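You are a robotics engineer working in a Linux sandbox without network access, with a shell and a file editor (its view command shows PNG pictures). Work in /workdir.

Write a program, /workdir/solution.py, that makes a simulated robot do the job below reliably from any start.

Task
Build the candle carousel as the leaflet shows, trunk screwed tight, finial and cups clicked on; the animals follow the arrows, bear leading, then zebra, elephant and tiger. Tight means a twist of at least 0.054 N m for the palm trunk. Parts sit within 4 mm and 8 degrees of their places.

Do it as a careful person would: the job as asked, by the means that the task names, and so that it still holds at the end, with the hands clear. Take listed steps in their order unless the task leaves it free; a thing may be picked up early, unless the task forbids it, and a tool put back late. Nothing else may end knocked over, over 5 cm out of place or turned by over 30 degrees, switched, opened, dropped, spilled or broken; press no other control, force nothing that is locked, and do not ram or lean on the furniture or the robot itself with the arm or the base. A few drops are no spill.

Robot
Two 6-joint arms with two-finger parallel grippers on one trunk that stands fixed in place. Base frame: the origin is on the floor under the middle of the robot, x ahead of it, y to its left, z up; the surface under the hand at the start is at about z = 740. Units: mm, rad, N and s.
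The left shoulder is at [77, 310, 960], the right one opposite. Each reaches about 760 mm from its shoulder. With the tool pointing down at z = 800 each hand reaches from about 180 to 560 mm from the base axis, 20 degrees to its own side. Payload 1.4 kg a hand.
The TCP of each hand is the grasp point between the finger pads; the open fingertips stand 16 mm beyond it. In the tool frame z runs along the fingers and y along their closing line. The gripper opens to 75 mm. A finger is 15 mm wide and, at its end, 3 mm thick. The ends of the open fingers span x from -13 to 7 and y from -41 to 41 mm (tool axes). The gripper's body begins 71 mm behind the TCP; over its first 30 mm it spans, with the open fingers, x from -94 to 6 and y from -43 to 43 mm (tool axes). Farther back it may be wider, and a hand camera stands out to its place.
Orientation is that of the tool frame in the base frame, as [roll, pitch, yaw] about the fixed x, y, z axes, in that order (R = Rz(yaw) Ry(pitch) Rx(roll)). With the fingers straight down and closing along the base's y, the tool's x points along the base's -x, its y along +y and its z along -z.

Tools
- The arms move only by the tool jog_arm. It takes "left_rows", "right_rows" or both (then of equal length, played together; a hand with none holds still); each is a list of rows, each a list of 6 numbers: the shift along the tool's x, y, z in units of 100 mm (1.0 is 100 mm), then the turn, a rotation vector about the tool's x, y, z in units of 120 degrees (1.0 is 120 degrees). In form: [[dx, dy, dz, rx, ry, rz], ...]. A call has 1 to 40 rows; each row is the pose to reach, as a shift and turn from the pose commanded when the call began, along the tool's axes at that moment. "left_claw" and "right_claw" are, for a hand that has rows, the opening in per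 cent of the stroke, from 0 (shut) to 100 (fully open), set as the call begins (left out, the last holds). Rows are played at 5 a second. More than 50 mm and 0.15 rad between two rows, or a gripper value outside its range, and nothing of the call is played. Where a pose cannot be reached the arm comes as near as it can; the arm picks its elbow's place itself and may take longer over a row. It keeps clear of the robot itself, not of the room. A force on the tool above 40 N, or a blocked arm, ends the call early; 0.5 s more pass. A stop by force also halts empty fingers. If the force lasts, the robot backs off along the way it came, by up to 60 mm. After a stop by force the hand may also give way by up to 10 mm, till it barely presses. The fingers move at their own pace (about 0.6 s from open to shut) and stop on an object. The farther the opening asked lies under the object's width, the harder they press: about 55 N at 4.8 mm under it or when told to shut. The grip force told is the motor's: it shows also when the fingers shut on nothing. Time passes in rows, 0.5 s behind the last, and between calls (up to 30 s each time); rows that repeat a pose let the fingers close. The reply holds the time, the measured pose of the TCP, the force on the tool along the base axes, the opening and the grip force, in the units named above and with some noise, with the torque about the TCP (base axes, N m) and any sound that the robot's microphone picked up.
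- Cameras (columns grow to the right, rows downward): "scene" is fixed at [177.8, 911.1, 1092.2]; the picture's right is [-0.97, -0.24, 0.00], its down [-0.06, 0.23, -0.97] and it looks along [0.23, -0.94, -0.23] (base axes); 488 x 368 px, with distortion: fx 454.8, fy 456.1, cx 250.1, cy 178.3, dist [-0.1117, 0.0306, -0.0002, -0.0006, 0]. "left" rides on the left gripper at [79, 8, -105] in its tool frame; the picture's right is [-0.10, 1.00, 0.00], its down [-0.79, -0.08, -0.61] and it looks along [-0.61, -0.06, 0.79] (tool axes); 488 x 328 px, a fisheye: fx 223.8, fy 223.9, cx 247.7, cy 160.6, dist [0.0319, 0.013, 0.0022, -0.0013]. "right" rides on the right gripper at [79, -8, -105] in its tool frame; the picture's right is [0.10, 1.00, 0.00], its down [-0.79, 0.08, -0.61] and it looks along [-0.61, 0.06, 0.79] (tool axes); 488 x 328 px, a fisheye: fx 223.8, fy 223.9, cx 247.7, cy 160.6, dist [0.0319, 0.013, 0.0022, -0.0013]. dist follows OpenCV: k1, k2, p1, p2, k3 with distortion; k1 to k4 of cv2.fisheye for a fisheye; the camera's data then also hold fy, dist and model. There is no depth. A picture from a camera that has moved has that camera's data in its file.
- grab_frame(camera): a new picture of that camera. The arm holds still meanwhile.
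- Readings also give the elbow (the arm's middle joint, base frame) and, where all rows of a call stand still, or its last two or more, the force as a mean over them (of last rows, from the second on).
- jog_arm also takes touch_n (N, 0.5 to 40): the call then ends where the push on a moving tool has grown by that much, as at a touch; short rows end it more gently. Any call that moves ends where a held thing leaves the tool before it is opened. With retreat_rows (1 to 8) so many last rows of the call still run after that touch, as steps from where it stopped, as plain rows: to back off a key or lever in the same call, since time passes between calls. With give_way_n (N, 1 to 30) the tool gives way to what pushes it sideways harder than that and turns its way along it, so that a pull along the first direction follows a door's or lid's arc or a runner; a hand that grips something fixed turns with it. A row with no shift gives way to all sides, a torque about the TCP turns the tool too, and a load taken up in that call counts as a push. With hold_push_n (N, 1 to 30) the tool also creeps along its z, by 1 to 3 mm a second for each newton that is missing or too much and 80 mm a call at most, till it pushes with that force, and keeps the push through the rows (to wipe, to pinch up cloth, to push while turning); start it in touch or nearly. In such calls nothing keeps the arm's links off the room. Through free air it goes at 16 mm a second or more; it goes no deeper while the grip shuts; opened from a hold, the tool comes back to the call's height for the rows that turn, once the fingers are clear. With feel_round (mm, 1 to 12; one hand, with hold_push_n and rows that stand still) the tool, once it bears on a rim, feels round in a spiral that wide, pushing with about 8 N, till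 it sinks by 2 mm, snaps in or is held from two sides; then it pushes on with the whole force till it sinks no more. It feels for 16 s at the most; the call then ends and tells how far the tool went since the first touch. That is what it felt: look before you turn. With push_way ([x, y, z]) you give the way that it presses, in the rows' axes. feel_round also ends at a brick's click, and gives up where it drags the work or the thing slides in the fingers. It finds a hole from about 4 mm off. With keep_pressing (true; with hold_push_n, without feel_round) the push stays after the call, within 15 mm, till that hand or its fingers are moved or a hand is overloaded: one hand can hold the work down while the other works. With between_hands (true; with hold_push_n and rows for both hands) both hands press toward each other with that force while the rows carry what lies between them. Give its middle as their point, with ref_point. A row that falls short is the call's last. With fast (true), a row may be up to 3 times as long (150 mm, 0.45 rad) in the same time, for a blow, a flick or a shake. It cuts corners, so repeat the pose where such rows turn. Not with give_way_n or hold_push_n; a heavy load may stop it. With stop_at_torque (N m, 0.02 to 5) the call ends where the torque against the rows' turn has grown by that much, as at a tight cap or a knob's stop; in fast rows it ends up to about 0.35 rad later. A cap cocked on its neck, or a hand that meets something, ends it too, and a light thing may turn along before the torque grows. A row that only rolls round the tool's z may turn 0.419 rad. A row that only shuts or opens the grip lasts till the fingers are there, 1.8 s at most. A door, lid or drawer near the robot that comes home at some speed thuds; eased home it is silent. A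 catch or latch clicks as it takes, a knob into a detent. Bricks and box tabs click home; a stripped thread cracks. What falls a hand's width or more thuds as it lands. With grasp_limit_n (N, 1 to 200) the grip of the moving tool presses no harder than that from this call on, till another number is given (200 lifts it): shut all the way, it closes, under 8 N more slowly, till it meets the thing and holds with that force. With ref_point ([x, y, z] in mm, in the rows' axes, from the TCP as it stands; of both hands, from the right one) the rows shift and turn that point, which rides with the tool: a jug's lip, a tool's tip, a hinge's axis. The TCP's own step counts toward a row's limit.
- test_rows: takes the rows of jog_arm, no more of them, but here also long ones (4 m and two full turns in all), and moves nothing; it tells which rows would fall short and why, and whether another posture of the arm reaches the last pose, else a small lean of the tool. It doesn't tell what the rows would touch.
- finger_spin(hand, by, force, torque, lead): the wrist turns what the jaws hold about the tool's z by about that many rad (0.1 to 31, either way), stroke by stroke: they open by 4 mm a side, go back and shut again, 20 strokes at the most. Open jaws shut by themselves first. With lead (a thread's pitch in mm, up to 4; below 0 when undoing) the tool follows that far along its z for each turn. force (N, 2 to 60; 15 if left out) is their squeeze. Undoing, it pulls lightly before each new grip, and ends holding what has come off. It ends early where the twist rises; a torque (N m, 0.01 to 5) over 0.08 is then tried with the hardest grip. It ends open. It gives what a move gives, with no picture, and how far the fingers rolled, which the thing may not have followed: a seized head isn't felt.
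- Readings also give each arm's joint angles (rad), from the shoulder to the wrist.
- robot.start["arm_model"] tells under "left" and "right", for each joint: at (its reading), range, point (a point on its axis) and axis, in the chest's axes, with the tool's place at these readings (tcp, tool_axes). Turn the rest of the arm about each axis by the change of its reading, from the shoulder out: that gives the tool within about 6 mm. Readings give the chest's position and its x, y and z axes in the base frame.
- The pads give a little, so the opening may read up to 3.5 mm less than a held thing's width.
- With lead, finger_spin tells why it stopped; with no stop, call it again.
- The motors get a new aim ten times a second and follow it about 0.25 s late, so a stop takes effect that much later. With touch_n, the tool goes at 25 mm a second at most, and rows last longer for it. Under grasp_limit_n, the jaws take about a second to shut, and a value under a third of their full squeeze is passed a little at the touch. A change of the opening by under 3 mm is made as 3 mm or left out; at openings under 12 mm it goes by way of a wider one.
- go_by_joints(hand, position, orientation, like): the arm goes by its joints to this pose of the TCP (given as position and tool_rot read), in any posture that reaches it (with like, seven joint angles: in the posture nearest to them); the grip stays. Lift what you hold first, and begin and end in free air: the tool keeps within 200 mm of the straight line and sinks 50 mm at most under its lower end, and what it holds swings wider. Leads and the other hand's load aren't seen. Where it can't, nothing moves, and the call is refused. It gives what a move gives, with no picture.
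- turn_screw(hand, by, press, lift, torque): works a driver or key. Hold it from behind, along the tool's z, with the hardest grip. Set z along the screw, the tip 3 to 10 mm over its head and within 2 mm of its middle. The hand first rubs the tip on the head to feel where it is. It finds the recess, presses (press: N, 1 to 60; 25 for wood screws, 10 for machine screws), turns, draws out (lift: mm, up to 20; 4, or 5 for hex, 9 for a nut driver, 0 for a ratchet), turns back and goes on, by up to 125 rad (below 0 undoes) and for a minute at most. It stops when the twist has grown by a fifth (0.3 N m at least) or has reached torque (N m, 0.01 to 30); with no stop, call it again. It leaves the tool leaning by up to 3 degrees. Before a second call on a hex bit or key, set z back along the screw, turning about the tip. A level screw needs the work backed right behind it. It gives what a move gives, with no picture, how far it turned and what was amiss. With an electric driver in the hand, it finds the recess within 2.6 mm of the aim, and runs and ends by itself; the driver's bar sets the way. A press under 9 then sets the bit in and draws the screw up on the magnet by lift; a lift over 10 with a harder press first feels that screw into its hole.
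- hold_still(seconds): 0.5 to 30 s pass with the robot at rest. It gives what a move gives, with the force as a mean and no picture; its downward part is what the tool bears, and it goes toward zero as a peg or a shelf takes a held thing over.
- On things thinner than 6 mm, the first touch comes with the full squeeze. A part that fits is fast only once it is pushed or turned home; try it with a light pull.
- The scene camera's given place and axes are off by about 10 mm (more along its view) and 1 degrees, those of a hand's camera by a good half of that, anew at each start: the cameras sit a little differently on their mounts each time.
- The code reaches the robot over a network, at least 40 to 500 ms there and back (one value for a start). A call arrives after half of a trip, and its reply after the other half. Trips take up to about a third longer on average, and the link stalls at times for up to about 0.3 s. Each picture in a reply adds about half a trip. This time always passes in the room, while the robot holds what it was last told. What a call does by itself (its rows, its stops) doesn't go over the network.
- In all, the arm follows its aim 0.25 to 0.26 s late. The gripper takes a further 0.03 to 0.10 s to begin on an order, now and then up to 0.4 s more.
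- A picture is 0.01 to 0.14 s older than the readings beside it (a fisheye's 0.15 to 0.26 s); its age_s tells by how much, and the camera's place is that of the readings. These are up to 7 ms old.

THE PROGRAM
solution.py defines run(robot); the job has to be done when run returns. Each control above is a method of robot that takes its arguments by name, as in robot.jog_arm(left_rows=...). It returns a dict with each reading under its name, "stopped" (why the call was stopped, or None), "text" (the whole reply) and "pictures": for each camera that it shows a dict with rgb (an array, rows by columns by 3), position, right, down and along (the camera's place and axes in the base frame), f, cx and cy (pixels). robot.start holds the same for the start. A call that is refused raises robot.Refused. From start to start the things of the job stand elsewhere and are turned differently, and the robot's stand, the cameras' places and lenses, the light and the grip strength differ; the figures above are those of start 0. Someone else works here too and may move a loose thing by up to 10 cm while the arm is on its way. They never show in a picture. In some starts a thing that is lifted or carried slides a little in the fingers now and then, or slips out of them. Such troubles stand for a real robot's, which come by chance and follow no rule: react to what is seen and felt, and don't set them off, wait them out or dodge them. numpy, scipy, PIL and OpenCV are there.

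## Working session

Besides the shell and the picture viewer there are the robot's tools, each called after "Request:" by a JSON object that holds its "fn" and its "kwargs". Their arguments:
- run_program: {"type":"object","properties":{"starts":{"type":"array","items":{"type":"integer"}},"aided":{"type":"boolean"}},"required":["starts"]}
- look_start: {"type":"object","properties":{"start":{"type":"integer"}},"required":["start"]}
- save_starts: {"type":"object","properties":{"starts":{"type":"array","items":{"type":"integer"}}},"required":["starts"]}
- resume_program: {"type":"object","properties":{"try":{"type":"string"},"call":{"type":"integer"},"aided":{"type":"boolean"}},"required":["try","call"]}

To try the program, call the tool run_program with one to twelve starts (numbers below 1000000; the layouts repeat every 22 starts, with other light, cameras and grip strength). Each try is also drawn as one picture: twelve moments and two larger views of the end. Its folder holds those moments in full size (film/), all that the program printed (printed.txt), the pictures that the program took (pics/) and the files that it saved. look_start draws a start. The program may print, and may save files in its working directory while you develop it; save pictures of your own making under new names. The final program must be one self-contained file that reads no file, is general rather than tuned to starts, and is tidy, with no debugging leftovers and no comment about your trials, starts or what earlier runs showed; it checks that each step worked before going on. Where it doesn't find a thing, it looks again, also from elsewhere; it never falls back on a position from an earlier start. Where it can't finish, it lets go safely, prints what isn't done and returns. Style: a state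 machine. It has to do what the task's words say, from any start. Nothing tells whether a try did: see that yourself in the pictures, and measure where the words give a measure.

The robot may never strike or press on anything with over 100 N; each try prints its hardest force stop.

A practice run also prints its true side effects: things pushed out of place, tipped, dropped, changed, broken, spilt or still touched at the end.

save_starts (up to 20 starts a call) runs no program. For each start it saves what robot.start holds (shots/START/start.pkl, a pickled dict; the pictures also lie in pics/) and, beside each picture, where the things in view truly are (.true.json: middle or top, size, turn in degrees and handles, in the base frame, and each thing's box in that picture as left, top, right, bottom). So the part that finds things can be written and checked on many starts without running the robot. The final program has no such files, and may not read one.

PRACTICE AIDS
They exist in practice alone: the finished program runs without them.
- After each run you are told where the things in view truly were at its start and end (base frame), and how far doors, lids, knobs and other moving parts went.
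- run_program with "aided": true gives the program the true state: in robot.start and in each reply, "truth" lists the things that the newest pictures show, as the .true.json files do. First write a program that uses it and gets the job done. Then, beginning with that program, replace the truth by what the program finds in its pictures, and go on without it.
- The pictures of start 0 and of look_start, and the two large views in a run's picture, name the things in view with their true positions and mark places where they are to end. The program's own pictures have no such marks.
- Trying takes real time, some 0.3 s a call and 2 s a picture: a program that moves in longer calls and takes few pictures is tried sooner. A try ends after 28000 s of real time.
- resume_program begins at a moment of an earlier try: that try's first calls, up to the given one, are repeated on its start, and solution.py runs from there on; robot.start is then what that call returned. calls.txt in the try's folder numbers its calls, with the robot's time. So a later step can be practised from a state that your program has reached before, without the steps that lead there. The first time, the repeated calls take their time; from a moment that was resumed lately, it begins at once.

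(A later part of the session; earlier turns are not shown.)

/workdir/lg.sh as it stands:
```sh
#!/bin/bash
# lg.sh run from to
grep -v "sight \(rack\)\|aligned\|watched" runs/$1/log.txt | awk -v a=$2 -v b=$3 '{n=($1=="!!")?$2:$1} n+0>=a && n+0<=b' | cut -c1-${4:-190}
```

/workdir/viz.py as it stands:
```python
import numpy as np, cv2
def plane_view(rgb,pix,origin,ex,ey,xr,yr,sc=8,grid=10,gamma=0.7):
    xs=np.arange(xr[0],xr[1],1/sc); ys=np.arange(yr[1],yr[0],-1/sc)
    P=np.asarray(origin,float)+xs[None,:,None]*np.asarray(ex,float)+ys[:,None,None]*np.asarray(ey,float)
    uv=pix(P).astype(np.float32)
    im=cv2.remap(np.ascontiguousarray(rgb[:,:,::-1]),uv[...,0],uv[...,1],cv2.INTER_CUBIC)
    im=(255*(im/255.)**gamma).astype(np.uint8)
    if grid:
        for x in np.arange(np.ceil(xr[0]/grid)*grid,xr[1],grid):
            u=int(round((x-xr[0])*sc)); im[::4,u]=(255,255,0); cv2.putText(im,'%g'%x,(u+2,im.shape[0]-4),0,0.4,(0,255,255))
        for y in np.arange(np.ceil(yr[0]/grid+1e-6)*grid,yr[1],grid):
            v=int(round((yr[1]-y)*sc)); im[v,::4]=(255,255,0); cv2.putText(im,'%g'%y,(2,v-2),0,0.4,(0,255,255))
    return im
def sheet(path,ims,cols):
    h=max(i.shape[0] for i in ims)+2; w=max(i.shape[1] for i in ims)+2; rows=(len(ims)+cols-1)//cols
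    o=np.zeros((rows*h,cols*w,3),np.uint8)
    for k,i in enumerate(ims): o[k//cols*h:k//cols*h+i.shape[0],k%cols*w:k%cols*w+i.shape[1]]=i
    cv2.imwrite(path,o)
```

```bash
cd /workdir; ./lg.sh 056_start117 265 620 | head -150; cat lib.py
```

```text
  268 gripped bear [ 0.  -0.1 -0.2] 11.40 [-0.   0.   0.1] |T [306.0, 41.0, 758.0] 0 [302.9  37.2 758.2] -95/25
  270 in hand 11.40 [-0.6  0.5  0.8] [-0.  -1.2 -0.1] 0.69 views 0 total [-0.6  0.5  0.8] -1.24
270 t470 cpu82 INSERT bear
  271 INJECT drop bear [418.4   8.5 824. ] row 7 12
!! 274 insert: the held thing left the tool (injected)
274 t476 cpu82 RECOVER bear
!! 275 the bear has slipped out of the fingers
277 t479 cpu82 SEARCH 
  286 sight candle [539.4 110.2 748.2] moved [-0.6 -0.   0.2] [-0. -0.  0.] 0.95 54.21
  286 sight candle [489.7 110.2 748.6] moved [0.1 0.1 0.5] [-0.  0. -0.] 0.90 63.38
  286 sight candle [389.7 109.6 748.6] moved [-0.2 -0.2  0.6] [ 0. -0.  0.] 0.87 104.40
  286 sight candle [439.3 110.2 748.5] moved [-0.2 -0.   0.5] [ 0.  0. -0.] 0.87 58.98
  286 sight cup [307.2 -64.7 739.8] moved [ 0.2 -1.2 -0.1] [ 0. -0. -0.] 0.73 211.41
  286 sight cup [390.2  59.2 748.1] moved [ 0.1 -0.6  0.2] [ 0.  0. -0.] 0.67 380.98
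286 t493 cpu84 SEARCH 
  363 sight fan [ 420.2 -349.5  739.4] moved [ 0.6  0.5 -0.5] [0.  0.  0.1] 0.85 704.03
  363 sight crown [ 287.8 -157.6  739.8] moved [ 0.1  0.5 -0. ] [0. 0. 0.] 0.88 529.77
  363 sight trunk [595.2  60.1 749.4] moved [-0.8  0.3  0.9] [ 0. -0. -0.] 0.83 321.57
  363 sight candle [540.1 109.8 748.5] moved [ 0.1 -0.4  0.5] [ 0.  0. -0.] 0.87 134.50
  363 sight candle [490.  109.8 748.6] moved [ 0.5 -0.4  0.5] [-0. -0.  0.] 0.89 116.75
  363 sight candle [390.2 109.8 748.2] moved [ 0.3 -0.   0.2] [-0. -0.  0.] 0.89 118.22
  363 sight candle [440.2 109.8 748.4] moved [ 0.7 -0.4  0.5] [-0. -0.  0.] 0.91 146.41
  363 sight zebra [ 381.9 -234.3  740.2] moved [-0.5  0.4  0.1] [ 0.  -0.   0.2] 0.78 427.40
  363 sight elephant [287.9 165.5 741.5] moved [ 0.7 -0.   1.3] [-0.  -0.  -0.8] 0.69 438.69
  363 sight tiger [ 293.4 -364.7  740.2] moved [1.2 1.3 0. ] [0.  0.  0.3] 0.76 469.84
  363 sight finial [591.2 -45.6 748.4] moved [ 0.1 -0.  -0.5] [-0.5 -1.8 -0.4] 0.80 186.42
  363 sight cup [307.3 -62.9 740.4] moved [0.3 0.6 0.5] [ 0. -0.  0.] 0.76 405.51
  363 sight cup [574.4 188.8 740. ] moved [-0.1 -0.1  0.1] [-0. -0.  0.] 0.65 363.39
  363 sight cup [390.4  59.8 747.9] moved [ 0.3  0.  -0.1] [ 0. -0. -0.] 0.72 336.38
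  363 sight cup [497.2 185.7 740.3] moved [-0.4  0.1  0.4] [-0. -0.  0.] 0.71 346.82
  363 found bear [319.1  41.4 740.3] [-0.  0.  1.] 0.43 0.61
363 t641 cpu93 PLAN bear
  363 plan bear [319.1  41.4 740.3] 13.53 start 0.52 right 180/5 [ 2.1  0.  26.9] -> [423.4 -68.9 778. ]
365 t651 cpu93 PICK bear
  376 tumbled bear 0.41 0.41 [-0.  0.  1.] 0.49 0.52
  376 sight bear [320.3  43.  740.8] moved [1.2 1.6 0.5] [ 0.  -0.   1.2] 0.41 602.32
!! 376 pick: the bear is not where it was
376 t669 cpu97 RECOVER bear
377 t674 cpu97 SEARCH 
  387 sight candle [392.  109.9 748.4] moved [2.1 0.1 0.4] [-0.  0. -0.] 0.90 63.86
  387 sight candle [442.1 109.8 748.2] moved [ 2.6 -0.4  0.3] [0. 0. 0.] 0.91 58.72
  387 sight cup [307.3 -64.9 739.9] moved [ 0.3 -1.4  0. ] [ 0. -0.  0.] 0.73 160.62
  387 sight cup [390.4  59.1 748.6] moved [ 0.3 -0.7  0.7] [0. 0. 0.] 0.70 297.89
387 t691 cpu99 SEARCH 
  440 sight fan [ 419.9 -349.5  739.7] moved [ 0.3  0.5 -0.2] [ 0. -0.  0.] 0.85 670.15
  440 sight crown [ 287.6 -157.4  740. ] moved [-0.1  0.7  0.2] [ 0.   0.  -0.1] 0.88 470.79
  440 sight trunk [595.   60.1 749.5] moved [-1.   0.3  1. ] [ 0. -0. -0.] 0.79 274.08
  440 sight candle [539.5 110.5 748.5] moved [-0.5  0.2  0.4] [-0.  0. -0.] 0.90 121.06
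  440 sight candle [489.5 110.3 748.6] moved [-0.1  0.1  0.5] [-0. -0. -0.] 0.91 124.91
  440 sight candle [390.2 109.7 748. ] moved [ 0.3 -0.1  0. ] [-0. -0.  0.] 0.88 115.47
  440 sight candle [440.1 109.6 748.3] moved [ 0.6 -0.5  0.3] [-0.  0.  0.] 0.92 137.69
  440 sight zebra [ 382.4 -233.8  740.3] moved [-0.   0.9  0.2] [ 0.  -0.   0.1] 0.75 434.62
  440 sight elephant [287.9 165.6 741.7] moved [0.7 0.  1.5] [-0. -0. -1.] 0.69 379.50
  440 sight tiger [ 292.5 -364.8  740.2] moved [0.3 1.2 0.1] [ 0.  -0.   0.6] 0.72 413.46
  440 sight finial [590.9 -45.6 748.7] moved [-0.2 -0.  -0.3] [-0.4 -1.8 -1. ] 0.79 178.51
  440 sight cup [307.1 -62.3 739.8] moved [ 0.1  1.1 -0.1] [-0. -0.  0.] 0.82 319.54
  440 sight cup [574.5 189.2 739.8] moved [-0.1  0.3 -0.1] [-0. -0.  0.] 0.69 267.21
  440 sight cup [390.4  59.8 748.1] moved [0.3 0.  0.1] [-0. -0.  0.] 0.72 311.89
  440 sight cup [497.1 186.1 740.3] moved [-0.5  0.5  0.4] [ 0. -0.  0.] 0.71 277.16
  440 found bear [319.2  41.5 740.5] [ 0. -0.  1.] 0.45 0.61
440 t783 cpu108 PLAN bear
  440 plan bear [319.2  41.5 740.5] 14.65 start 1.89 right 180/20 [ 8.2  0.  29.6] -> [423.4 -68.9 778. ]
442 t795 cpu109 PICK bear
  453 tumbled bear 0.41 0.42 [-0.  0.  1.] 0.48 0.50
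  453 sight bear [319.9  43.5 741. ] moved [0.7 2.  0.5] [ 0.  -0.  -5.6] 0.41 623.99
!! 453 pick: the bear is not where it was
453 t813 cpu113 RECOVER bear
454 t818 cpu113 SEARCH 
  464 sight candle [391.9 110.  748.2] moved [2.  0.2 0.2] [-0.  0. -0.] 0.91 63.36
  464 sight candle [441.4 109.9 748.1] moved [ 1.9 -0.3  0.1] [0. 0. 0.] 0.92 58.67
  464 sight cup [307.2 -64.5 739.8] moved [ 0.2 -1.  -0.1] [-0.  0.  0.] 0.75 167.39
  464 sight cup [390.6  59.6 748.4] moved [ 0.5 -0.2  0.5] [0. 0. 0.] 0.72 292.02
464 t836 cpu116 SEARCH 
  541 sight fan [ 420.  -349.4  739.4] moved [ 0.4  0.6 -0.5] [0.  0.  0.1] 0.85 699.79
  541 sight crown [ 288.  -157.5  739.8] moved [ 0.3  0.5 -0. ] [ 0.  0. -0.] 0.88 528.36
  541 sight trunk [595.6  60.1 749.3] moved [-0.4  0.4  0.8] [ 0. -0. -0.] 0.79 340.91
  541 sight candle [540.1 109.8 748.7] moved [ 0.1 -0.4  0.6] [ 0.  0. -0.] 0.87 134.49
  541 sight candle [489.9 109.9 748.8] moved [ 0.3 -0.3  0.7] [-0.  0.  0.] 0.88 118.36
  541 sight candle [390.1 110.1 748.2] moved [0.2 0.3 0.2] [0. 0. 0.] 0.88 109.02
  541 sight candle [440.1 109.8 748.4] moved [ 0.6 -0.4  0.4] [-0.  0. -0.] 0.90 146.91
  541 sight zebra [ 382.  -234.2  740.2] moved [-0.4  0.5  0.1] [ 0. -0. -0.] 0.77 436.79
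  541 sight elephant [287.9 165.8 741.7] moved [0.7 0.3 1.5] [-0.  -0.  -0.8] 0.70 428.59
  541 sight tiger [ 293.4 -364.6  740.2] moved [1.1 1.4 0.1] [-0.   0.   0.3] 0.76 468.96
  541 sight finial [591.6 -45.5 748.7] moved [ 0.4  0.1 -0.2] [-0.3 -1.2 -0.2] 0.82 187.70
  541 sight cup [307.2 -62.8 740.3] moved [0.2 0.6 0.3] [ 0. -0.  0.] 0.74 405.40
  541 sight cup [573.9 188.6 740.2] moved [-0.6 -0.3  0.3] [ 0. -0.  0.] 0.67 357.69
  541 sight cup [390.1  59.8 747.9] moved [ 0.  -0.  -0.1] [ 0. -0. -0.] 0.71 320.06
  541 sight cup [497.2 185.8 740.3] moved [-0.4  0.2  0.3] [-0. -0.  0.] 0.69 350.59
  541 found bear [319.   41.4 740.3] [0. 0. 1.] 0.42 0.61
541 t984 cpu125 PLAN bear
  541 plan bear [319.   41.4 740.3] 15.24 start 1.63 right 180/-10 [-4.2  0.  26.6] -> [423.4 -68.9 778. ]
543 t996 cpu125 PICK bear
  554 tumbled bear 0.42 0.42 [-0. -0.  1.] 0.55 0.56
  554 sight bear [320.5  42.2 740.5] moved [1.4 0.8 0.2] [ 0.  -0.  -0.8] 0.42 550.96
!! 554 pick: the bear is not where it was
554 t1014 cpu129 RECOVER bear
555 t1018 cpu129 SEARCH 
  565 sight candle [392.  109.9 748.3] moved [2.1 0.1 0.3] [-0.  0. -0.] 0.92 63.79
  565 sight candle [441.5 109.8 748.1] moved [ 2.  -0.4  0.2] [0. 0. 0.] 0.92 58.76
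  565 sight cup [307.2 -64.5 739.9] moved [ 0.2 -1.1 -0.1] [ 0.  0. -0.] 0.75 159.25
  565 sight cup [390.3  59.2 748.4] moved [ 0.2 -0.6  0.4] [ 0.  0. -0.] 0.71 300.33
565 t1036 cpu131 SEARCH 
  618 sight fan [ 419.8 -349.5  739.6] moved [ 0.2  0.5 -0.3] [0. 0. 0.] 0.85 682.88
  618 sight crown [ 287.8 -157.6  740. ] moved [0.1 0.4 0.2] [ 0.   0.  -0.1] 0.89 469.42
  618 sight trunk [595.2  60.1 749.4] moved [-0.8  0.4  0.9] [ 0. -0. -0.] 0.79 272.34
  618 sight candle [539.7 110.6 748.3] moved [-0.3  0.3  0.2] [-0. -0. -0.] 0.89 120.88
  618 sight candle [489.6 110.4 748.5] moved [0.  0.2 0.4] [-0.  0. -0.] 0.90 125.67
  618 sight candle [390.4 110.1 748.2] moved [0.5 0.3 0.3] [ 0. -0.  0.] 0.88 115.20
  618 sight candle [440.2 110.1 748.4] moved [ 0.7 -0.   0.4] [-0.  0.  0.] 0.91 139.89
  618 sight zebra [ 382.4 -233.8  740.2] moved [0.  1.  0.1] [ 0.  -0.   0.1] 0.76 435.45
  618 sight elephant [288.1 165.4 741.7] moved [ 0.9 -0.1  1.5] [-0.  -0.  -0.9] 0.71 383.96
  618 sight tiger [ 292.1 -364.8  740.6] moved [-0.1  1.2  0.5] [ 0.  -0.   0.8] 0.75 412.66
  618 sight finial [591.1 -45.7 748.7] moved [ 0.  -0.1 -0.3] [-0.4 -1.6 -1.4] 0.80 176.98
  618 sight cup [307.1 -62.3 739.8] moved [ 0.   1.1 -0.1] [-0.  0.  0.] 0.82 315.91
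  618 sight cup [574.4 189.3 739.9] moved [-0.1  0.3 -0. ] [ 0. -0.  0.] 0.69 264.79
  618 sight cup [390.7  60.1 748.2] moved [0.6 0.3 0.2] [ 0. -0. -0.] 0.72 309.41
  618 sight cup [497.2 186.2 740.3] moved [-0.4  0.6  0.3] [ 0. -0.  0.] 0.74 279.75
  618 found bear [319.1  41.  740.5] [ 0. -0.  1.] 0.45 0.59
618 t1128 cpu138 PLAN bear
  618 plan bear [319.1  41.  740.5] 15.72 start 0.30 left 180/-10 [-4.2  0.  26.6] -> [423.4 -68.9 778. ]
618 t1128 cpu138 PICK bear
import pickle,sys,numpy as np,cv2
exec(''.join(open('/workdir/src/'+f).read() for f in sorted(f for f in __import__('os').listdir('/workdir/src') if f.endswith('.py'))))
RACK_CANDLES = np.array([[x, 25.0, RACK_FLOOR] for x in (-102.5, -52.5, -2.5, 47.5)])
from viz import *
import json,glob
np.set_printoptions(precision=2,suppress=True,linewidth=190)
def load(run):
    d=pickle.load(open(f'/workdir/runs/{run}/shots.pkl','rb')); c=pickle.load(open(f'/workdir/runs/{run}/cal.pkl','rb'))
    cals={}
    for s in SIDES:
        cals[s]=Calibration(s); v=c[s].get('values',np.zeros(15)); cals[s].values[:len(v)]=v
    lens={}
    for s in SIDES:
        j=json.load(open((sorted(glob.glob(f'/workdir/runs/{run}/pics/*_{s}.json'))+[f'/workdir/start0/pics/000_{s}.json'])[0]))
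        j['rgb']=d[0]['rgb']; lens[s]=Lens(j)
    o=[]
    for x in d:
        sh=Shot(x['rgb'],lens[x['side']],cals[x['side']],x['joints'],x['width']); sh.slack=x['slack']; sh.locate(); sh.tag=x['tag']; sh.truth=x['truth']; o.append(sh)
    return o,cals

SC=np.r_[[1e3]*6,1,1,1,[1e3]*3,1,1,1,1e3,1e3]
def load_old(run):
    L=pickle.load(open('/workdir/runs/'+run+'/log.pkl','rb')); cal={s:Calibration(s) for s in SIDES}; shots=[]; play={s:0 for s in SIDES}; lastq={}
    for r in L:
        if 'cmd' in r:
            s=r['cmd'][0]; q0=(1 if s=='right' else -1)*r[s+'_joint angles'][0]; w=r[s+'_width']
            play[s]=np.clip(play[s]-(q0-lastq.get(s,q0)),-PLAY,PLAY); lastq[s]=q0
        elif r['tag'] in('cal','claw'):
            s=list(r['pictures'])[0]; p=r['pictures'][s]; q=joints_of_picture(s,p); q[0]+=play[s]
            shots.append(Shot(p['rgb'],Lens(p),cal[s],q,w)); shots[-1].truth=r.get('truth'); shots[-1].tag=r['tag']
    return shots,cal

def overlay(s,things,half=None,px=380,others=(),dots=True):
    t=things[0]; half=half or norm(np.ptp(t.shape.box,axis=0))*0.55; p=t.middle(); sc=px/2/half
    d=unit(p-s.place); ex=unit(np.cross(d,UP)); ey=np.cross(ex,d)
    im=plane_view(s.rgb,s.pixels,p,ex,ey,(-half,half),(-half,half),sc,0)
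    for t in things if dots else []:
        P,_,_=visible_edges(s,t,[o for o in list(things)+list(others) if o is not t]); v=P-s.place; Q=s.place+v*(norm(p-s.place)/(v@d))[:,None]-p
        for u,w in zip((Q@ex+half)*sc,(half-Q@ey)*sc): cv2.circle(im,(int(u*8),int(w*8)),6,(255,255,0),-1,cv2.LINE_AA,3)
    return im
def truth_things(T):
    o=[]
    for t in T:
        n=t['name'].split()[-1]; R=rot_z(np.radians(t['yaw'])); th=Thing(n,[0,0,0],R)
        c=th.shape.box.mean(0)
        if n in('bear','zebra','elephant','tiger'): x=th.shape.solids[1].outline[:,0]; c[0]=(x.min()+x.max())/2
        th.position=np.array(t['centre'])-R@c
        if not t['tilt']: th.position[2]=t['foot_top_z'][0]
        th.tilt=t['tilt']; o.append(th)
    C=sorted([t for t in o if t.name=='candle'],key=lambda t:t.position[0])
    if len(C)==4 and all(abs(t.position[2]-748)<1 for t in C):
        R=rot_z(bearing(C[3].position-C[0].position)); r=Thing('rack',np.mean([t.position for t in C],0)-R@RACK_CANDLES.mean(0),R); r.tilt=0; o.append(r)
    return o
def all_truth(S):
    T={}
    for s in S:
        for t in s.truth or []: T[(t['name'],tuple(t['centre']))]=t
    return list(T.values())
def best_shots(S,t,n=6):
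    p=t.middle(); o=[s for s in S if in_view(s,p[None])[0]]; o.sort(key=lambda s:norm(s.place-p)); return o[:n]
def load_cal(run,upto=None):
    import os
    f=f'/workdir/runs/{run}/d{upto}.pkl'; S,c=load(run); n=upto or sum(s.tag=='cal' for s in S)
    if os.path.exists(f):
        v,sl=pickle.load(open(f,'rb'))
        for s in SIDES: c[s].values=v[s]; v[s][6:9]=v[s][6:9]@MOUNT[s][1]
        for s,x in zip(S,sl): s.slack=x
    else:
        for s in S: s.slack=np.zeros(6); s.locate()
        calibrate(S[:n],[c['right'],c['left']]); pickle.dump(({s:c[s].values for s in SIDES},[s.slack for s in S]),open(f,'wb'))
    for s in S: s.locate(); s.covered=hand_mask(s,s,3)
    return S,c
RUNS=[f'040_start{n}' for n in range(44,55)]+[f'041_start{n}' for n in range(55,66)]
def mosaic(S,z=750.,step=1.):
    xs=np.arange(900,120,-step); ys=np.arange(620,-620,-step); P=np.stack(np.broadcast_arrays(xs[:,None],ys[None],z),-1)
    best=np.zeros(P.shape[:2]); im=np.zeros(P.shape,np.uint8)
    for s in S:
        v=s.place-P; q=unit(v)[...,2]**4/norm(v)*in_view(s,P); m=q>best; best[m]=q[m]; im[m]=sample(s.rgb,s.pixels(P))[m]
    im=np.ascontiguousarray(im[...,::-1])
    for x in range(200,900,100): im[int((900-x)/step),::6]=(255,255,0); cv2.putText(im,str(x),(2,int((900-x)/step)),0,.4,(0,255,255))
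    for y in range(-600,601,100): im[::6,int((620-y)/step)]=(255,255,0); cv2.putText(im,str(y),(int((620-y)/step),im.shape[0]-4),0,.4,(0,255,255))
    return im
def load_all(k):
    S,c=load_cal(RUNS[k])
    for side in SIDES: c[side].table_hue=table_hue([s for s in S if s.side==side])
    return S,c
PAL=np.array([[0,0,0],[110,110,110],[255,255,255],[255,120,60],[160,220,240],[0,220,255],[30,60,130],[0,128,255],[0,0,255],[0,200,0]],np.uint8)
def load_found(k):
    S,c=load_all(k); K,V=pickle.load(open(f'/workdir/runs/{RUNS[k]}/found.pkl','rb'))
    for s,v in zip(SIDES,V): c[s].values=v; v[6:9]=v[6:9]@MOUNT[s][1]
    for s in S: s.locate()
    o=[]
    for d in K: t=Thing(d['name'],d['position']); vars(t).update(d); o.append(t)
    return S,c,o

class Rec:
    """the shots of a harness run, by call number"""
    def __init__(s,run):
        s.dir=glob.glob(f'/workdir/runs/*{run}')[-1] if not run.startswith('0') else f'/workdir/runs/{run}'
        s.dir=sorted(glob.glob(f'/workdir/runs/*_start{run}'))[-1] if run.isdigit() else s.dir
        s.d,c=pickle.load(open(s.dir+'/shots2.pkl','rb')); s.cal={}; s.lens={}
        for side in SIDES:
            s.cal[side]=Calibration(side); vars(s.cal[side]).update(c[side])
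            if os.path.basename(s.dir)<'049': s.cal[side].values[6:9]=s.cal[side].values[6:9]@MOUNT[side][1]
            j=json.load(open((sorted(glob.glob(f'{s.dir}/pics/*_{side}.json')))[0])); j['rgb']=np.zeros((328,488,3)); s.lens[side]=Lens(j)
        s.by={x['call']:x for x in s.d}
    def shot(s,call):
        x=s.by[call]; sh=Shot(np.load(f'{s.dir}/s{call:03d}.npy'),s.lens[x['side']],s.cal[x['side']],x['joints'],x['width']); sh.call=call; sh.truth=x['truth']; sh.tag=x['tag']
        sh.things=[Thing(*t) for t in x['things']]; sh.held=None
        if x['held']: sh.held=Thing(x['held']['name'],x['held']['position'],x['held']['axes'])
        return sh
    def before(s,call,n): return [s.shot(c) for c in sorted(c for c in s.by if c<=call)[-n:]]
    def room(s,call):
        k=max(int(os.path.basename(f)[1:-4]) for f in glob.glob(s.dir+'/m*.pkl') if int(os.path.basename(f)[1:-4])<=call)
        class L: pass
        arms=[Arm(L,side) for side in SIDES]; room=Room(arms); restore(room,pickle.load(open(f'{s.dir}/m{k}.pkl','rb'))); return room
def label(im,t):
    im=np.ascontiguousarray(im); cv2.putText(im,str(t),(4,14),0,.5,(0,0,0),3); cv2.putText(im,str(t),(4,14),0,.5,(255,255,255),1); return im
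```

```bash
cd /workdir; ./lg.sh 056_start117 618 1100 | grep -v "sight \(candle\|cup\|fan\|crown\|trunk\|zebra\|eleph\|tiger\|finial\)" | head -90; cat see.py; cat src/d_parts.py
```

```text
  618 found bear [319.1  41.  740.5] [ 0. -0.  1.] 0.45 0.59
618 t1128 cpu138 PLAN bear
  618 plan bear [319.1  41.  740.5] 15.72 start 0.30 left 180/-10 [-4.2  0.  26.6] -> [423.4 -68.9 778. ]
618 t1128 cpu138 PICK bear
  629 tumbled bear 0.39 0.40 [0. 0. 1.] 0.50 0.50
  629 sight bear [319.6  42.4 740.4] moved [ 0.4  1.4 -0.1] [-0.   0.  -7.3] 0.39 572.46
!! 629 pick: the bear is not where it was
629 t1150 cpu142 RECOVER bear
630 t1154 cpu142 SEARCH 
639 t1168 cpu144 SEARCH 
715 t1316 cpu153 SEARCH 
  767 found bear [319.1  40.7 740.4] [-0. -0.  1.] 0.45 0.59
767 t1410 cpu160 PLAN bear
  767 plan bear [319.1  40.7 740.4] 16.32 start 3.34 left 180/20 [ 8.2  0.  29.6] -> [467.8 -44.  778. ]
767 t1410 cpu160 PICK bear
  778 tumbled bear 0.37 0.39 [-0. -0.  1.] 0.42 0.43
  778 sight bear [319.1  42.2 740.8] moved [-0.   1.4  0.5] [-0.  -0.  -3.5] 0.37 618.89
!! 778 pick: the bear is not where it was
778 t1430 cpu163 RECOVER bear
779 t1434 cpu163 SEARCH 
788 t1448 cpu165 SEARCH 
864 t1595 cpu173 SEARCH 
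  916 found bear [319.2  40.6 740.5] [ 0. -0.  1.] 0.43 0.60
916 t1688 cpu180 PLAN bear
  916 plan bear [319.2  40.6 740.5] 17.43 start 4.27 right 180/25 [10.1  0.  24.8] -> [423.4 -68.9 778. ]
918 t1698 cpu180 PICK bear
  929 tumbled bear 0.38 0.41 [-0.  0.  1.] 0.42 0.46
  929 sight bear [319.7  42.7 740.7] moved [0.4 2.2 0.2] [-0.  -0.  -5.9] 0.38 629.61
!! 929 pick: the bear is not where it was
929 t1715 cpu183 RECOVER bear
930 t1719 cpu183 SEARCH 
940 t1736 cpu185 SEARCH 
  1017 found bear [318.8  41.  740.4] [ 0. -0.  1.] 0.43 0.59
1017 t1884 cpu192 PLAN bear
  1017 plan bear [318.8  41.  740.4] 16.46 start 1.93 right 0/10 [ 4.2  0.  26.6] -> [492.7 -88.5 778. ]
1019 t1894 cpu192 PICK bear
  1030 tumbled bear 0.48 0.50 [0. 0. 1.] 0.68 0.68
  1030 sight bear [319.1  41.6 740.7] moved [0.3 0.6 0.4] [ 0.   0.  -0.8] 0.48 575.10
  1036 gripped bear [0.1 0.6 0.3] 14.70 [0. 0. 0.] |T [321.0, 42.0, 760.0] 95 [319.1  41.6 758.5] 159/9
  1038 in hand 14.70 [-0.  -0.3 -0.4] [ 0.2 -0.4 -0.5] 0.64 views 0 total [-0.  -0.3 -0.4] -0.35
1038 t1920 cpu195 INSERT bear
  1050 sight turntable [457.7 -80.1 774.3] moved [-0.3 -1.4  0.3] [ 0.  -0.  -0.2] 0.83 1004.15
  1050 in hand 14.70 [-6.3 -0.2  0.8] [  0.2 -12.6   0.2] 0.53 views 2 total [-6.3 -0.5  0.4] -13.00
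  1058 moving [-1.3 -2.5  0.9]
  1064 sight turntable [457.4 -80.1 774.3] moved [-0.3 -0.   0.3] [ 0.  -0.   0.1] 0.81 946.02
  1064 in hand 14.70 [ 7.5 -0.2 -2.9] [ 0.7 13.   1.1] 0.55 views 2 total [ 1.2 -0.7 -2.5] 0.01
  1076 sight turntable [457.5 -79.7 774.3] moved [0.2 0.5 0.3] [ 0. -0. -0.] 0.84 1022.26
  1076 in hand 14.70 [ 0.2 -0.   0.3] [0.3 0.6 0.1] 0.51 views 2 total [ 1.4 -0.7 -2.2] 0.64
  1082 peck bear 75/10 [ 0.2  0.1 -0. ] [ 0.2 -0.6  3.6] to [ 0.2  0.4 -3.2] [-1.  -0.5  1.9] |T [497.0, -87.0, 801.0] 95 [493.3 -89.2 799.8] MISS
  1084 press bear to [ 0.8  0.7 -2.1] [1.3 0.9 3.6] MISS2
  1097 sight turntable [457.4 -79.6 774.2] moved [-0.1  0.   0.2] [ 0.  -0.   0.2] 0.83 1023.59
  1097 in hand 14.70 [-4.2  0.6  1.3] [ -1.2 -10.6  -0. ] 0.51 views 2 total [-2.8 -0.1 -0.9] -9.98
# see.py run name call n [call n ...] : close-ups round the believed thing, with full pictures
from lib import *
R=Rec(sys.argv[1]); name=sys.argv[2]; ims=[]
for a in sys.argv[3:]:
    c,n=(a.split(':')+['3'])[:2]
    for s in R.before(int(c),int(n)):
        if name=='full': ims.append(label(s.rgb[...,::-1],s.call)); continue
        T=[t for t in s.things if t.name==name]+([s.held] if s.held is not None and s.held.name==name else []); T.sort(key=lambda t:norm(t.position-s.tcp))
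        if T: ims.append(label(overlay(s,T[:1],half=max(35,norm(np.ptp(T[0].shape.box,axis=0))*0.7),px=300),s.call))
sheet('v/a.png',ims,3 if name=='full' else 6 if len(ims)>9 else 3)

# ------------------------------------------------------------------ shapes

SIGHT_STEPS = np.cumsum(np.r_[1.0, np.geomspace(0.9, 11, 24)])   # where a line of sight is tried for what hides a point


class Solid:
    """An anticlockwise outline in x and z, spun round z or drawn out to both sides along y."""

    CELL, BORDER = 0.25, 24.0

    def __init__(self, outline, half_width=None, at=(0, 0, 0), plain=False):
        self.outline, self.half_width, self.at = np.array(outline, float), half_width, np.array(at, float)
        whole = self.outline
        if half_width is None and whole[:, 0].min() == 0:
            whole = np.where(whole[:, :1] == 0, whole - [3, 0], whole)
        self.low, self.high = whole.min(0) - self.BORDER, whole.max(0) + self.BORDER
        inside = np.zeros(np.ceil((self.high - self.low) / self.CELL).astype(int)[::-1] + 1, np.uint8)
        cv2.fillPoly(inside, [np.round((whole - self.low) / self.CELL * 16).astype(np.int32)], 1, shift=4)
        outer, inner = (cv2.distanceTransform(m, cv2.DIST_L2, cv2.DIST_MASK_PRECISE) for m in (1 - inside, inside))
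        self.field = (outer - inner + inside) * self.CELL
        self.edges = np.zeros((0, 4, 3)) if plain else self.spun_edges() if half_width is None else self.drawn_edges()
        self.edges[:, 0] += self.at
        reach = np.abs(self.outline[:, 0]).max()
        across = reach if half_width is None else half_width
        self.box = self.at + [[-reach, -across, self.outline[:, 1].min()], [reach, across, self.outline[:, 1].max()]]

    def skin(self, spacing):
        """Points spread over its surface."""
        points = []
        for start, run, _, _ in self.sides():
            for point in np.linspace(start, start + run, int(np.ceil(norm(run) / spacing)), endpoint=False):
                if self.half_width is None:
                    count = 4 * int(np.ceil(point[0] * np.pi / 2 / spacing)) or 1
                    points += list(rot_z(np.arange(count) * 2 * np.pi / count) @ point)
                else:
                    points += [point + [0, y, 0] for y in (-self.half_width, self.half_width)]
        return self.at + points

    def sides(self):
        """For each side of the outline: its start and run, its normal and that of the side before."""
        start = np.insert(self.outline, 1, 0, axis=1)
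        run = np.roll(start, -1, 0) - start
        normal = unit(np.cross(run, [0, 1, 0])) * -1
        return zip(start, run, normal, np.roll(normal, 1, 0))

    def spun_edges(self):
        """Bits of edge as rows of: middle, run, and the normals of the two faces that meet there."""
        count = int(np.clip(self.outline[:, 0].max() * 5, 24, 160))
        step = 2 * np.pi / count
        bits = []
        for start, run, normal, before in self.sides():
            if start[0] > 0:
                bits.append([start, [0, start[0] * step, 0], normal, before])
            if run[2] != 0 and start[0] + run[0] / 2 > 0:
                bits += [[p, r, rot_z(step / 2) @ normal, rot_z(-step / 2) @ normal] for p, r in cut(start, run)]
        return np.vstack([np.array(bits) @ rot_z(step * k).T for k in range(count)])

    def drawn_edges(self):
        out = np.array([0.0, 1.0, 0.0])
        bits = []
        for start, run, normal, before in self.sides():
            bits += [[p, r, normal, before] for p, r in cut(start - self.half_width * out, 2 * self.half_width * out)]
            for way in (out, -out):
                bits += [[p, r, normal, way] for p, r in cut(start + self.half_width * way, run)]
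        return np.array(bits)

    def distance(self, points):
        p = points - self.at
        flat = np.stack([np.hypot(p[:, 0], p[:, 1]) if self.half_width is None else p[:, 0], p[:, 2]], 1)
        near = np.clip(flat, self.low, self.high)
        column, row = ((near - self.low) / self.CELL + 0.5).astype(int).T
        distance = self.field[row, column] + norm(flat - near)
        if self.half_width is None:
            return distance
        beside = np.abs(p[:, 1]) - self.half_width
        return np.where(np.minimum(distance, beside) > 0, np.hypot(distance, beside), np.maximum(distance, beside))


def cut(start, run):
    """A straight line in bits, each as its middle and its run."""
    count = int(np.clip(np.ceil(norm(run) / 1.3), 1, 50))
    return [(start + run * (k + 0.5) / count, run / count) for k in range(count)]


def drawing(corners, z):
    """The edges of a closed figure on a level face."""
    start = np.insert(np.array(corners, float), 2, z, axis=1)
    return np.array([[p, r, UP, UP] for a, b in zip(start, np.roll(start, -1, 0)) for p, r in cut(a, b - a)])


def rod(radius, top, bottom=0.0, **rest):
    return Solid([(0, bottom), (radius, bottom), (radius, top), (0, top)], **rest)


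def tube(radius, bore, top):
    return Solid([(bore, 0), (radius, 0), (radius, top), (bore, top)])


def pin(radius, top, bottom, bevel, **rest):
    return Solid([(0, bottom), (radius, bottom), (radius, top - bevel), (radius - bevel, top), (0, top)], **rest)


def block(length, width, height, **rest):
    return Solid([(-length / 2, 0), (length / 2, 0), (length / 2, height), (-length / 2, height)], width / 2, **rest)


def vanes(count, half_rim, tilt):
    """The rims of thin vanes round the z axis, from half of one rim as radius, half width and height."""
    radius, across, height = np.vstack([half_rim, np.multiply(half_rim, [1, -1, 1])[::-1]]).T
    rim = np.stack([radius, across * np.cos(tilt), height + across * np.sin(tilt)], 1)
    return rim @ rot_z(np.arange(count) * 2 * np.pi / count).mT


class Shape:
    """Solids, drawn figures and thin sheets that make up a part; its origin is the middle of its underside.

    Its bulk is room that it takes up without filling it.
    """

    def __init__(self, *solids, figures=(), sheets=np.zeros((0, 3, 3)), bulk=()):
        self.solids, self.opaque, self.sheets = solids + bulk, solids, sheets
        rims = [[[p, r, UP, -UP] for a, b in zip(rim, rim[1:]) for p, r in cut(a, b - a)] for rim in sheets]
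        self.edges = np.vstack([s.edges for s in solids] + list(figures) + rims)
        bend = (self.edges[:, 2] * self.edges[:, 3]).sum(1)
        self.sharp = (bend < 0.8) | (np.arange(len(bend)) >= sum(len(s.edges) for s in solids))
        self.box = np.array([np.min([s.box[0] for s in self.solids], 0), np.max([s.box[1] for s in self.solids], 0)])
        self.height = self.box[1, 2]
        self.skins = [s.skin(6 + norm(np.ptp(self.box, axis=0)) / 25) for s in self.solids]
        self.skin = np.vstack(self.skins)

    def distance(self, points):
        return np.min([s.distance(points) for s in self.solids], 0)

    def hides(self, points, ways):
        """Which points it hides from a camera that lies these ways from them."""
        sight = points[:, None] + ways[:, None] * SIGHT_STEPS[:, None]
        near = ((sight > self.box[0]) & (sight < self.box[1])).all(-1)
        near[near] = np.min([s.distance(sight[near]) for s in self.opaque], 0) < -0.2
        return near.any(1) | screened(self.sheets, points, ways)


def screened(sheets, points, ways):
    """Which of some rays meet a thin sheet."""
    middles = np.repeat(sheets.mean(1), sheets.shape[1], 0)
    a, b = (corners.reshape(-1, 3) - middles for corners in (sheets, np.roll(sheets, 1, 1)))
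    to_plane = np.linalg.inv(np.stack([a, b, np.cross(a, b)], -1) + 1e-6 * np.eye(3))
    starts, runs = (points - middles[:, None]) @ to_plane.mT, ways @ to_plane.mT
    lengths = -starts[..., 2] / (runs[..., 2] + 1e-12)
    u, v, _ = np.moveaxis(starts + lengths[..., None] * runs, -1, 0)
    return ((lengths > 2) & (u >= 0) & (v >= 0) & (u + v <= 1)).any(0)


def animal(outline):
    return Shape(block(30, 16, 8), Solid(outline, 6.0))


QUARTERS = np.arange(4) * np.pi / 2
BASE_TOP, STUD_RADIUS, STUD_TOP = 18.0, 78.0, 27.0
DISC_TOP, POCKET_FLOOR, POCKET_RADIUS, HUB_TOP = 11.0, 4.0, 36.0, 33.5
WOOD_TOP = 68.0
RACK_TOP, RACK_FLOOR = 18.0, 8.0
POCKET = np.array([[-8.3, -15.3], [8.3, -15.3], [8.3, 15.3], [-8.3, 15.3]]) + [POCKET_RADIUS, 0]

RACK_HOLES = np.array([[x, -25.0] for x in (-102.5, -52.5, -2.5, 47.5)])
CIRCLE = np.array([heading(a)[:2] for a in np.arange(20) * np.pi / 10])
LEAF = [(8.5, 2.9, 6.8), (13, 5.6, 9), (19, 6.8, 9.9), (27, 5.2, 8), (35.6, 0.3, 2.6)]
BLADE = [(11.5, 4.5, 9), (60.2, 14.7, 9), (64.3, 13.8, 9), (66, 11.2, 9)]

SHAPES = {
    "rack": Shape(block(249, 92, RACK_TOP), figures=[drawing(9.3 * CIRCLE + hole, RACK_TOP) for hole in RACK_HOLES]),
    "base": Shape(Solid([(0, 0), (98, 0), (98, 13), (93, BASE_TOP), (0, BASE_TOP)]), pin(3, 60, BASE_TOP, 1),
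                  *(pin(3, STUD_TOP, BASE_TOP, 0.8, at=STUD_RADIUS * heading(a + np.pi / 4)) for a in QUARTERS)),
    "collar": Shape(Solid([(3.25, 0), (8.7, 0), (9.7, 1), (9.7, 15), (8.7, 16), (3.25, 16)])),
    "turntable": Shape(rod(54, DISC_TOP), pin(10, HUB_TOP, DISC_TOP, 0.6), pin(3, 43, HUB_TOP, 0.8),
                       figures=[drawing(POCKET @ rot_z(a)[:2, :2].T, DISC_TOP) for a in QUARTERS]),
    "bear": animal([(-14.3, 8), (-5.5, 8), (-5, 15), (3, 15.5), (3.5, 8), (12, 8), (11.5, 20), (22, 23), (22.2, 25),
                    (20.5, 28.5), (16.5, 30), (15, 35), (12, 35.3), (10, 32.5), (4, 35.5), (-8, 34.8), (-15.3, 30.5),
                    (-16.5, 18.5)]),
    "zebra": animal([(-14, 8), (-8.8, 8), (-8, 21.2), (5.8, 21.2), (6.6, 8), (11.2, 8), (11.5, 24.2), (14.4, 34),
                     (19.6, 30.5), (22, 33.2), (12.2, 45.5), (4.7, 33), (-11, 33), (-13.8, 31), (-16.2, 26),
                     (-17.2, 19.3), (-14.3, 21.2)]),
    "elephant": animal([(-15, 8), (-7.2, 8), (-6.5, 17.3), (2.2, 17.2), (2.5, 8), (9.6, 8), (10, 23.2), (15.6, 24.2),
                        (17.4, 11.7), (21, 11.7), (22.2, 22.7), (20.5, 33.5), (15.2, 39.8), (8.4, 40.4), (3.5, 37.5),
                        (-8.2, 37.8), (-15, 33.5), (-17.4, 24.7)]),
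    "tiger": animal([(-13.5, 8), (-7.9, 8), (-6.9, 17.2), (6.7, 17.2), (7.7, 8), (13.3, 8), (13.4, 21.5), (19, 22.5),
                     (22, 25.5), (21.3, 29.5), (18, 32), (16.5, 34.5), (11, 29.5), (-12.5, 28.7), (-16, 27.8),
                     (-18.4, 35.6), (-20.7, 34.6), (-18.4, 25.3), (-14.5, 22.8)]),
    "trunk": Shape(rod(8.5, WOOD_TOP), pin(3, 130, WOOD_TOP, 1)),
    "crown": Shape(tube(8, 3.3, 22), sheets=vanes(6, LEAF, 0.0), bulk=(rod(36, 9, plain=True),)),
    "fan": Shape(tube(11, 3.3, 28), sheets=vanes(8, BLADE, 0.36), bulk=(rod(66, 13, plain=True),)),
    "finial": Shape(Solid([(3.2, 0), (9, 0), (9, 3), (6, 4.5), (6, 7), (8, 10), (9.7, 12.7), (10.2, 15.5), (9.7, 18.3),
                           (8, 21.2), (5.5, 23.4), (2.8, 25.2), (0, 27.5), (0, 10), (3.2, 10)])),
    "cup": Shape(Solid([(3.2, 0), (8.2, 0), (8.2, 11), (14, 12.5), (14, 13.7), (8.7, 12.8), (8.7, 30), (6.9, 30), (6.9, 14), (0, 14),
                        (0, 10), (3.2, 10)])),
    "candle": Shape(Solid([(0, 0), (5.3, 0), (6.3, 1.5), (6.3, 54), (1.8, 62), (0, 62)])),
}
MANNED_TURNTABLE = Shape(rod(54, DISC_TOP, plain=True), rod(46, 48, plain=True))
# On the trunk these two spin freely, so their vanes count as discs.
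SEATED_SHAPES = {"crown": Shape(*SHAPES["crown"].solids), "fan": Shape(*SHAPES["fan"].solids, pin(3, 38, 28, 1))}


class Thing:
    """A shape at a place."""

    def __init__(self, name, position, axes=np.eye(3), shape=None):
        self.name, self.position, self.axes = name, np.array(position, float), axes
        self.shape = shape or SHAPES[name]
        self.seat, self.fast, self.sought = None, False, False

    def point(self, local):
        return self.position + np.asarray(local, float) @ self.axes.T

    def middle(self):
        return self.point(self.shape.box.mean(0))

    def yaw(self):
        return bearing(self.axes[:, 0])

    def moved(self, position=None, axes=None):
        return Thing(self.name, self.position if position is None else position,
                     self.axes if axes is None else axes, self.shape)

    def take(self, other):
        """Adopts another's pose."""
        self.position, self.axes = other.position, other.axes

    def bounds(self):
        skin = self.axes @ self.shape.skin.T
        return self.position + skin.min(1) - 1, self.position + skin.max(1) + 1

    def hides(self, points, ways):
        return self.shape.hides((points - self.position) @ self.axes, ways @ self.axes)

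    def distance(self, points, limit):
        """How far each of some points lies outside it, up to the limit."""
        limit, near = np.broadcast_to(limit, len(points)), np.arange(len(points))
        low, high = self.bounds()
        for k in (2, 1, 0):
            near = near[np.abs(points[near, k] - (low[k] + high[k]) / 2) < (high[k] - low[k]) / 2 + limit[near]]
        distance = limit.astype(float)
        if len(near):
            distance[near] = np.minimum(self.shape.distance((points[near] - self.position) @ self.axes), limit[near])
        return distance
```

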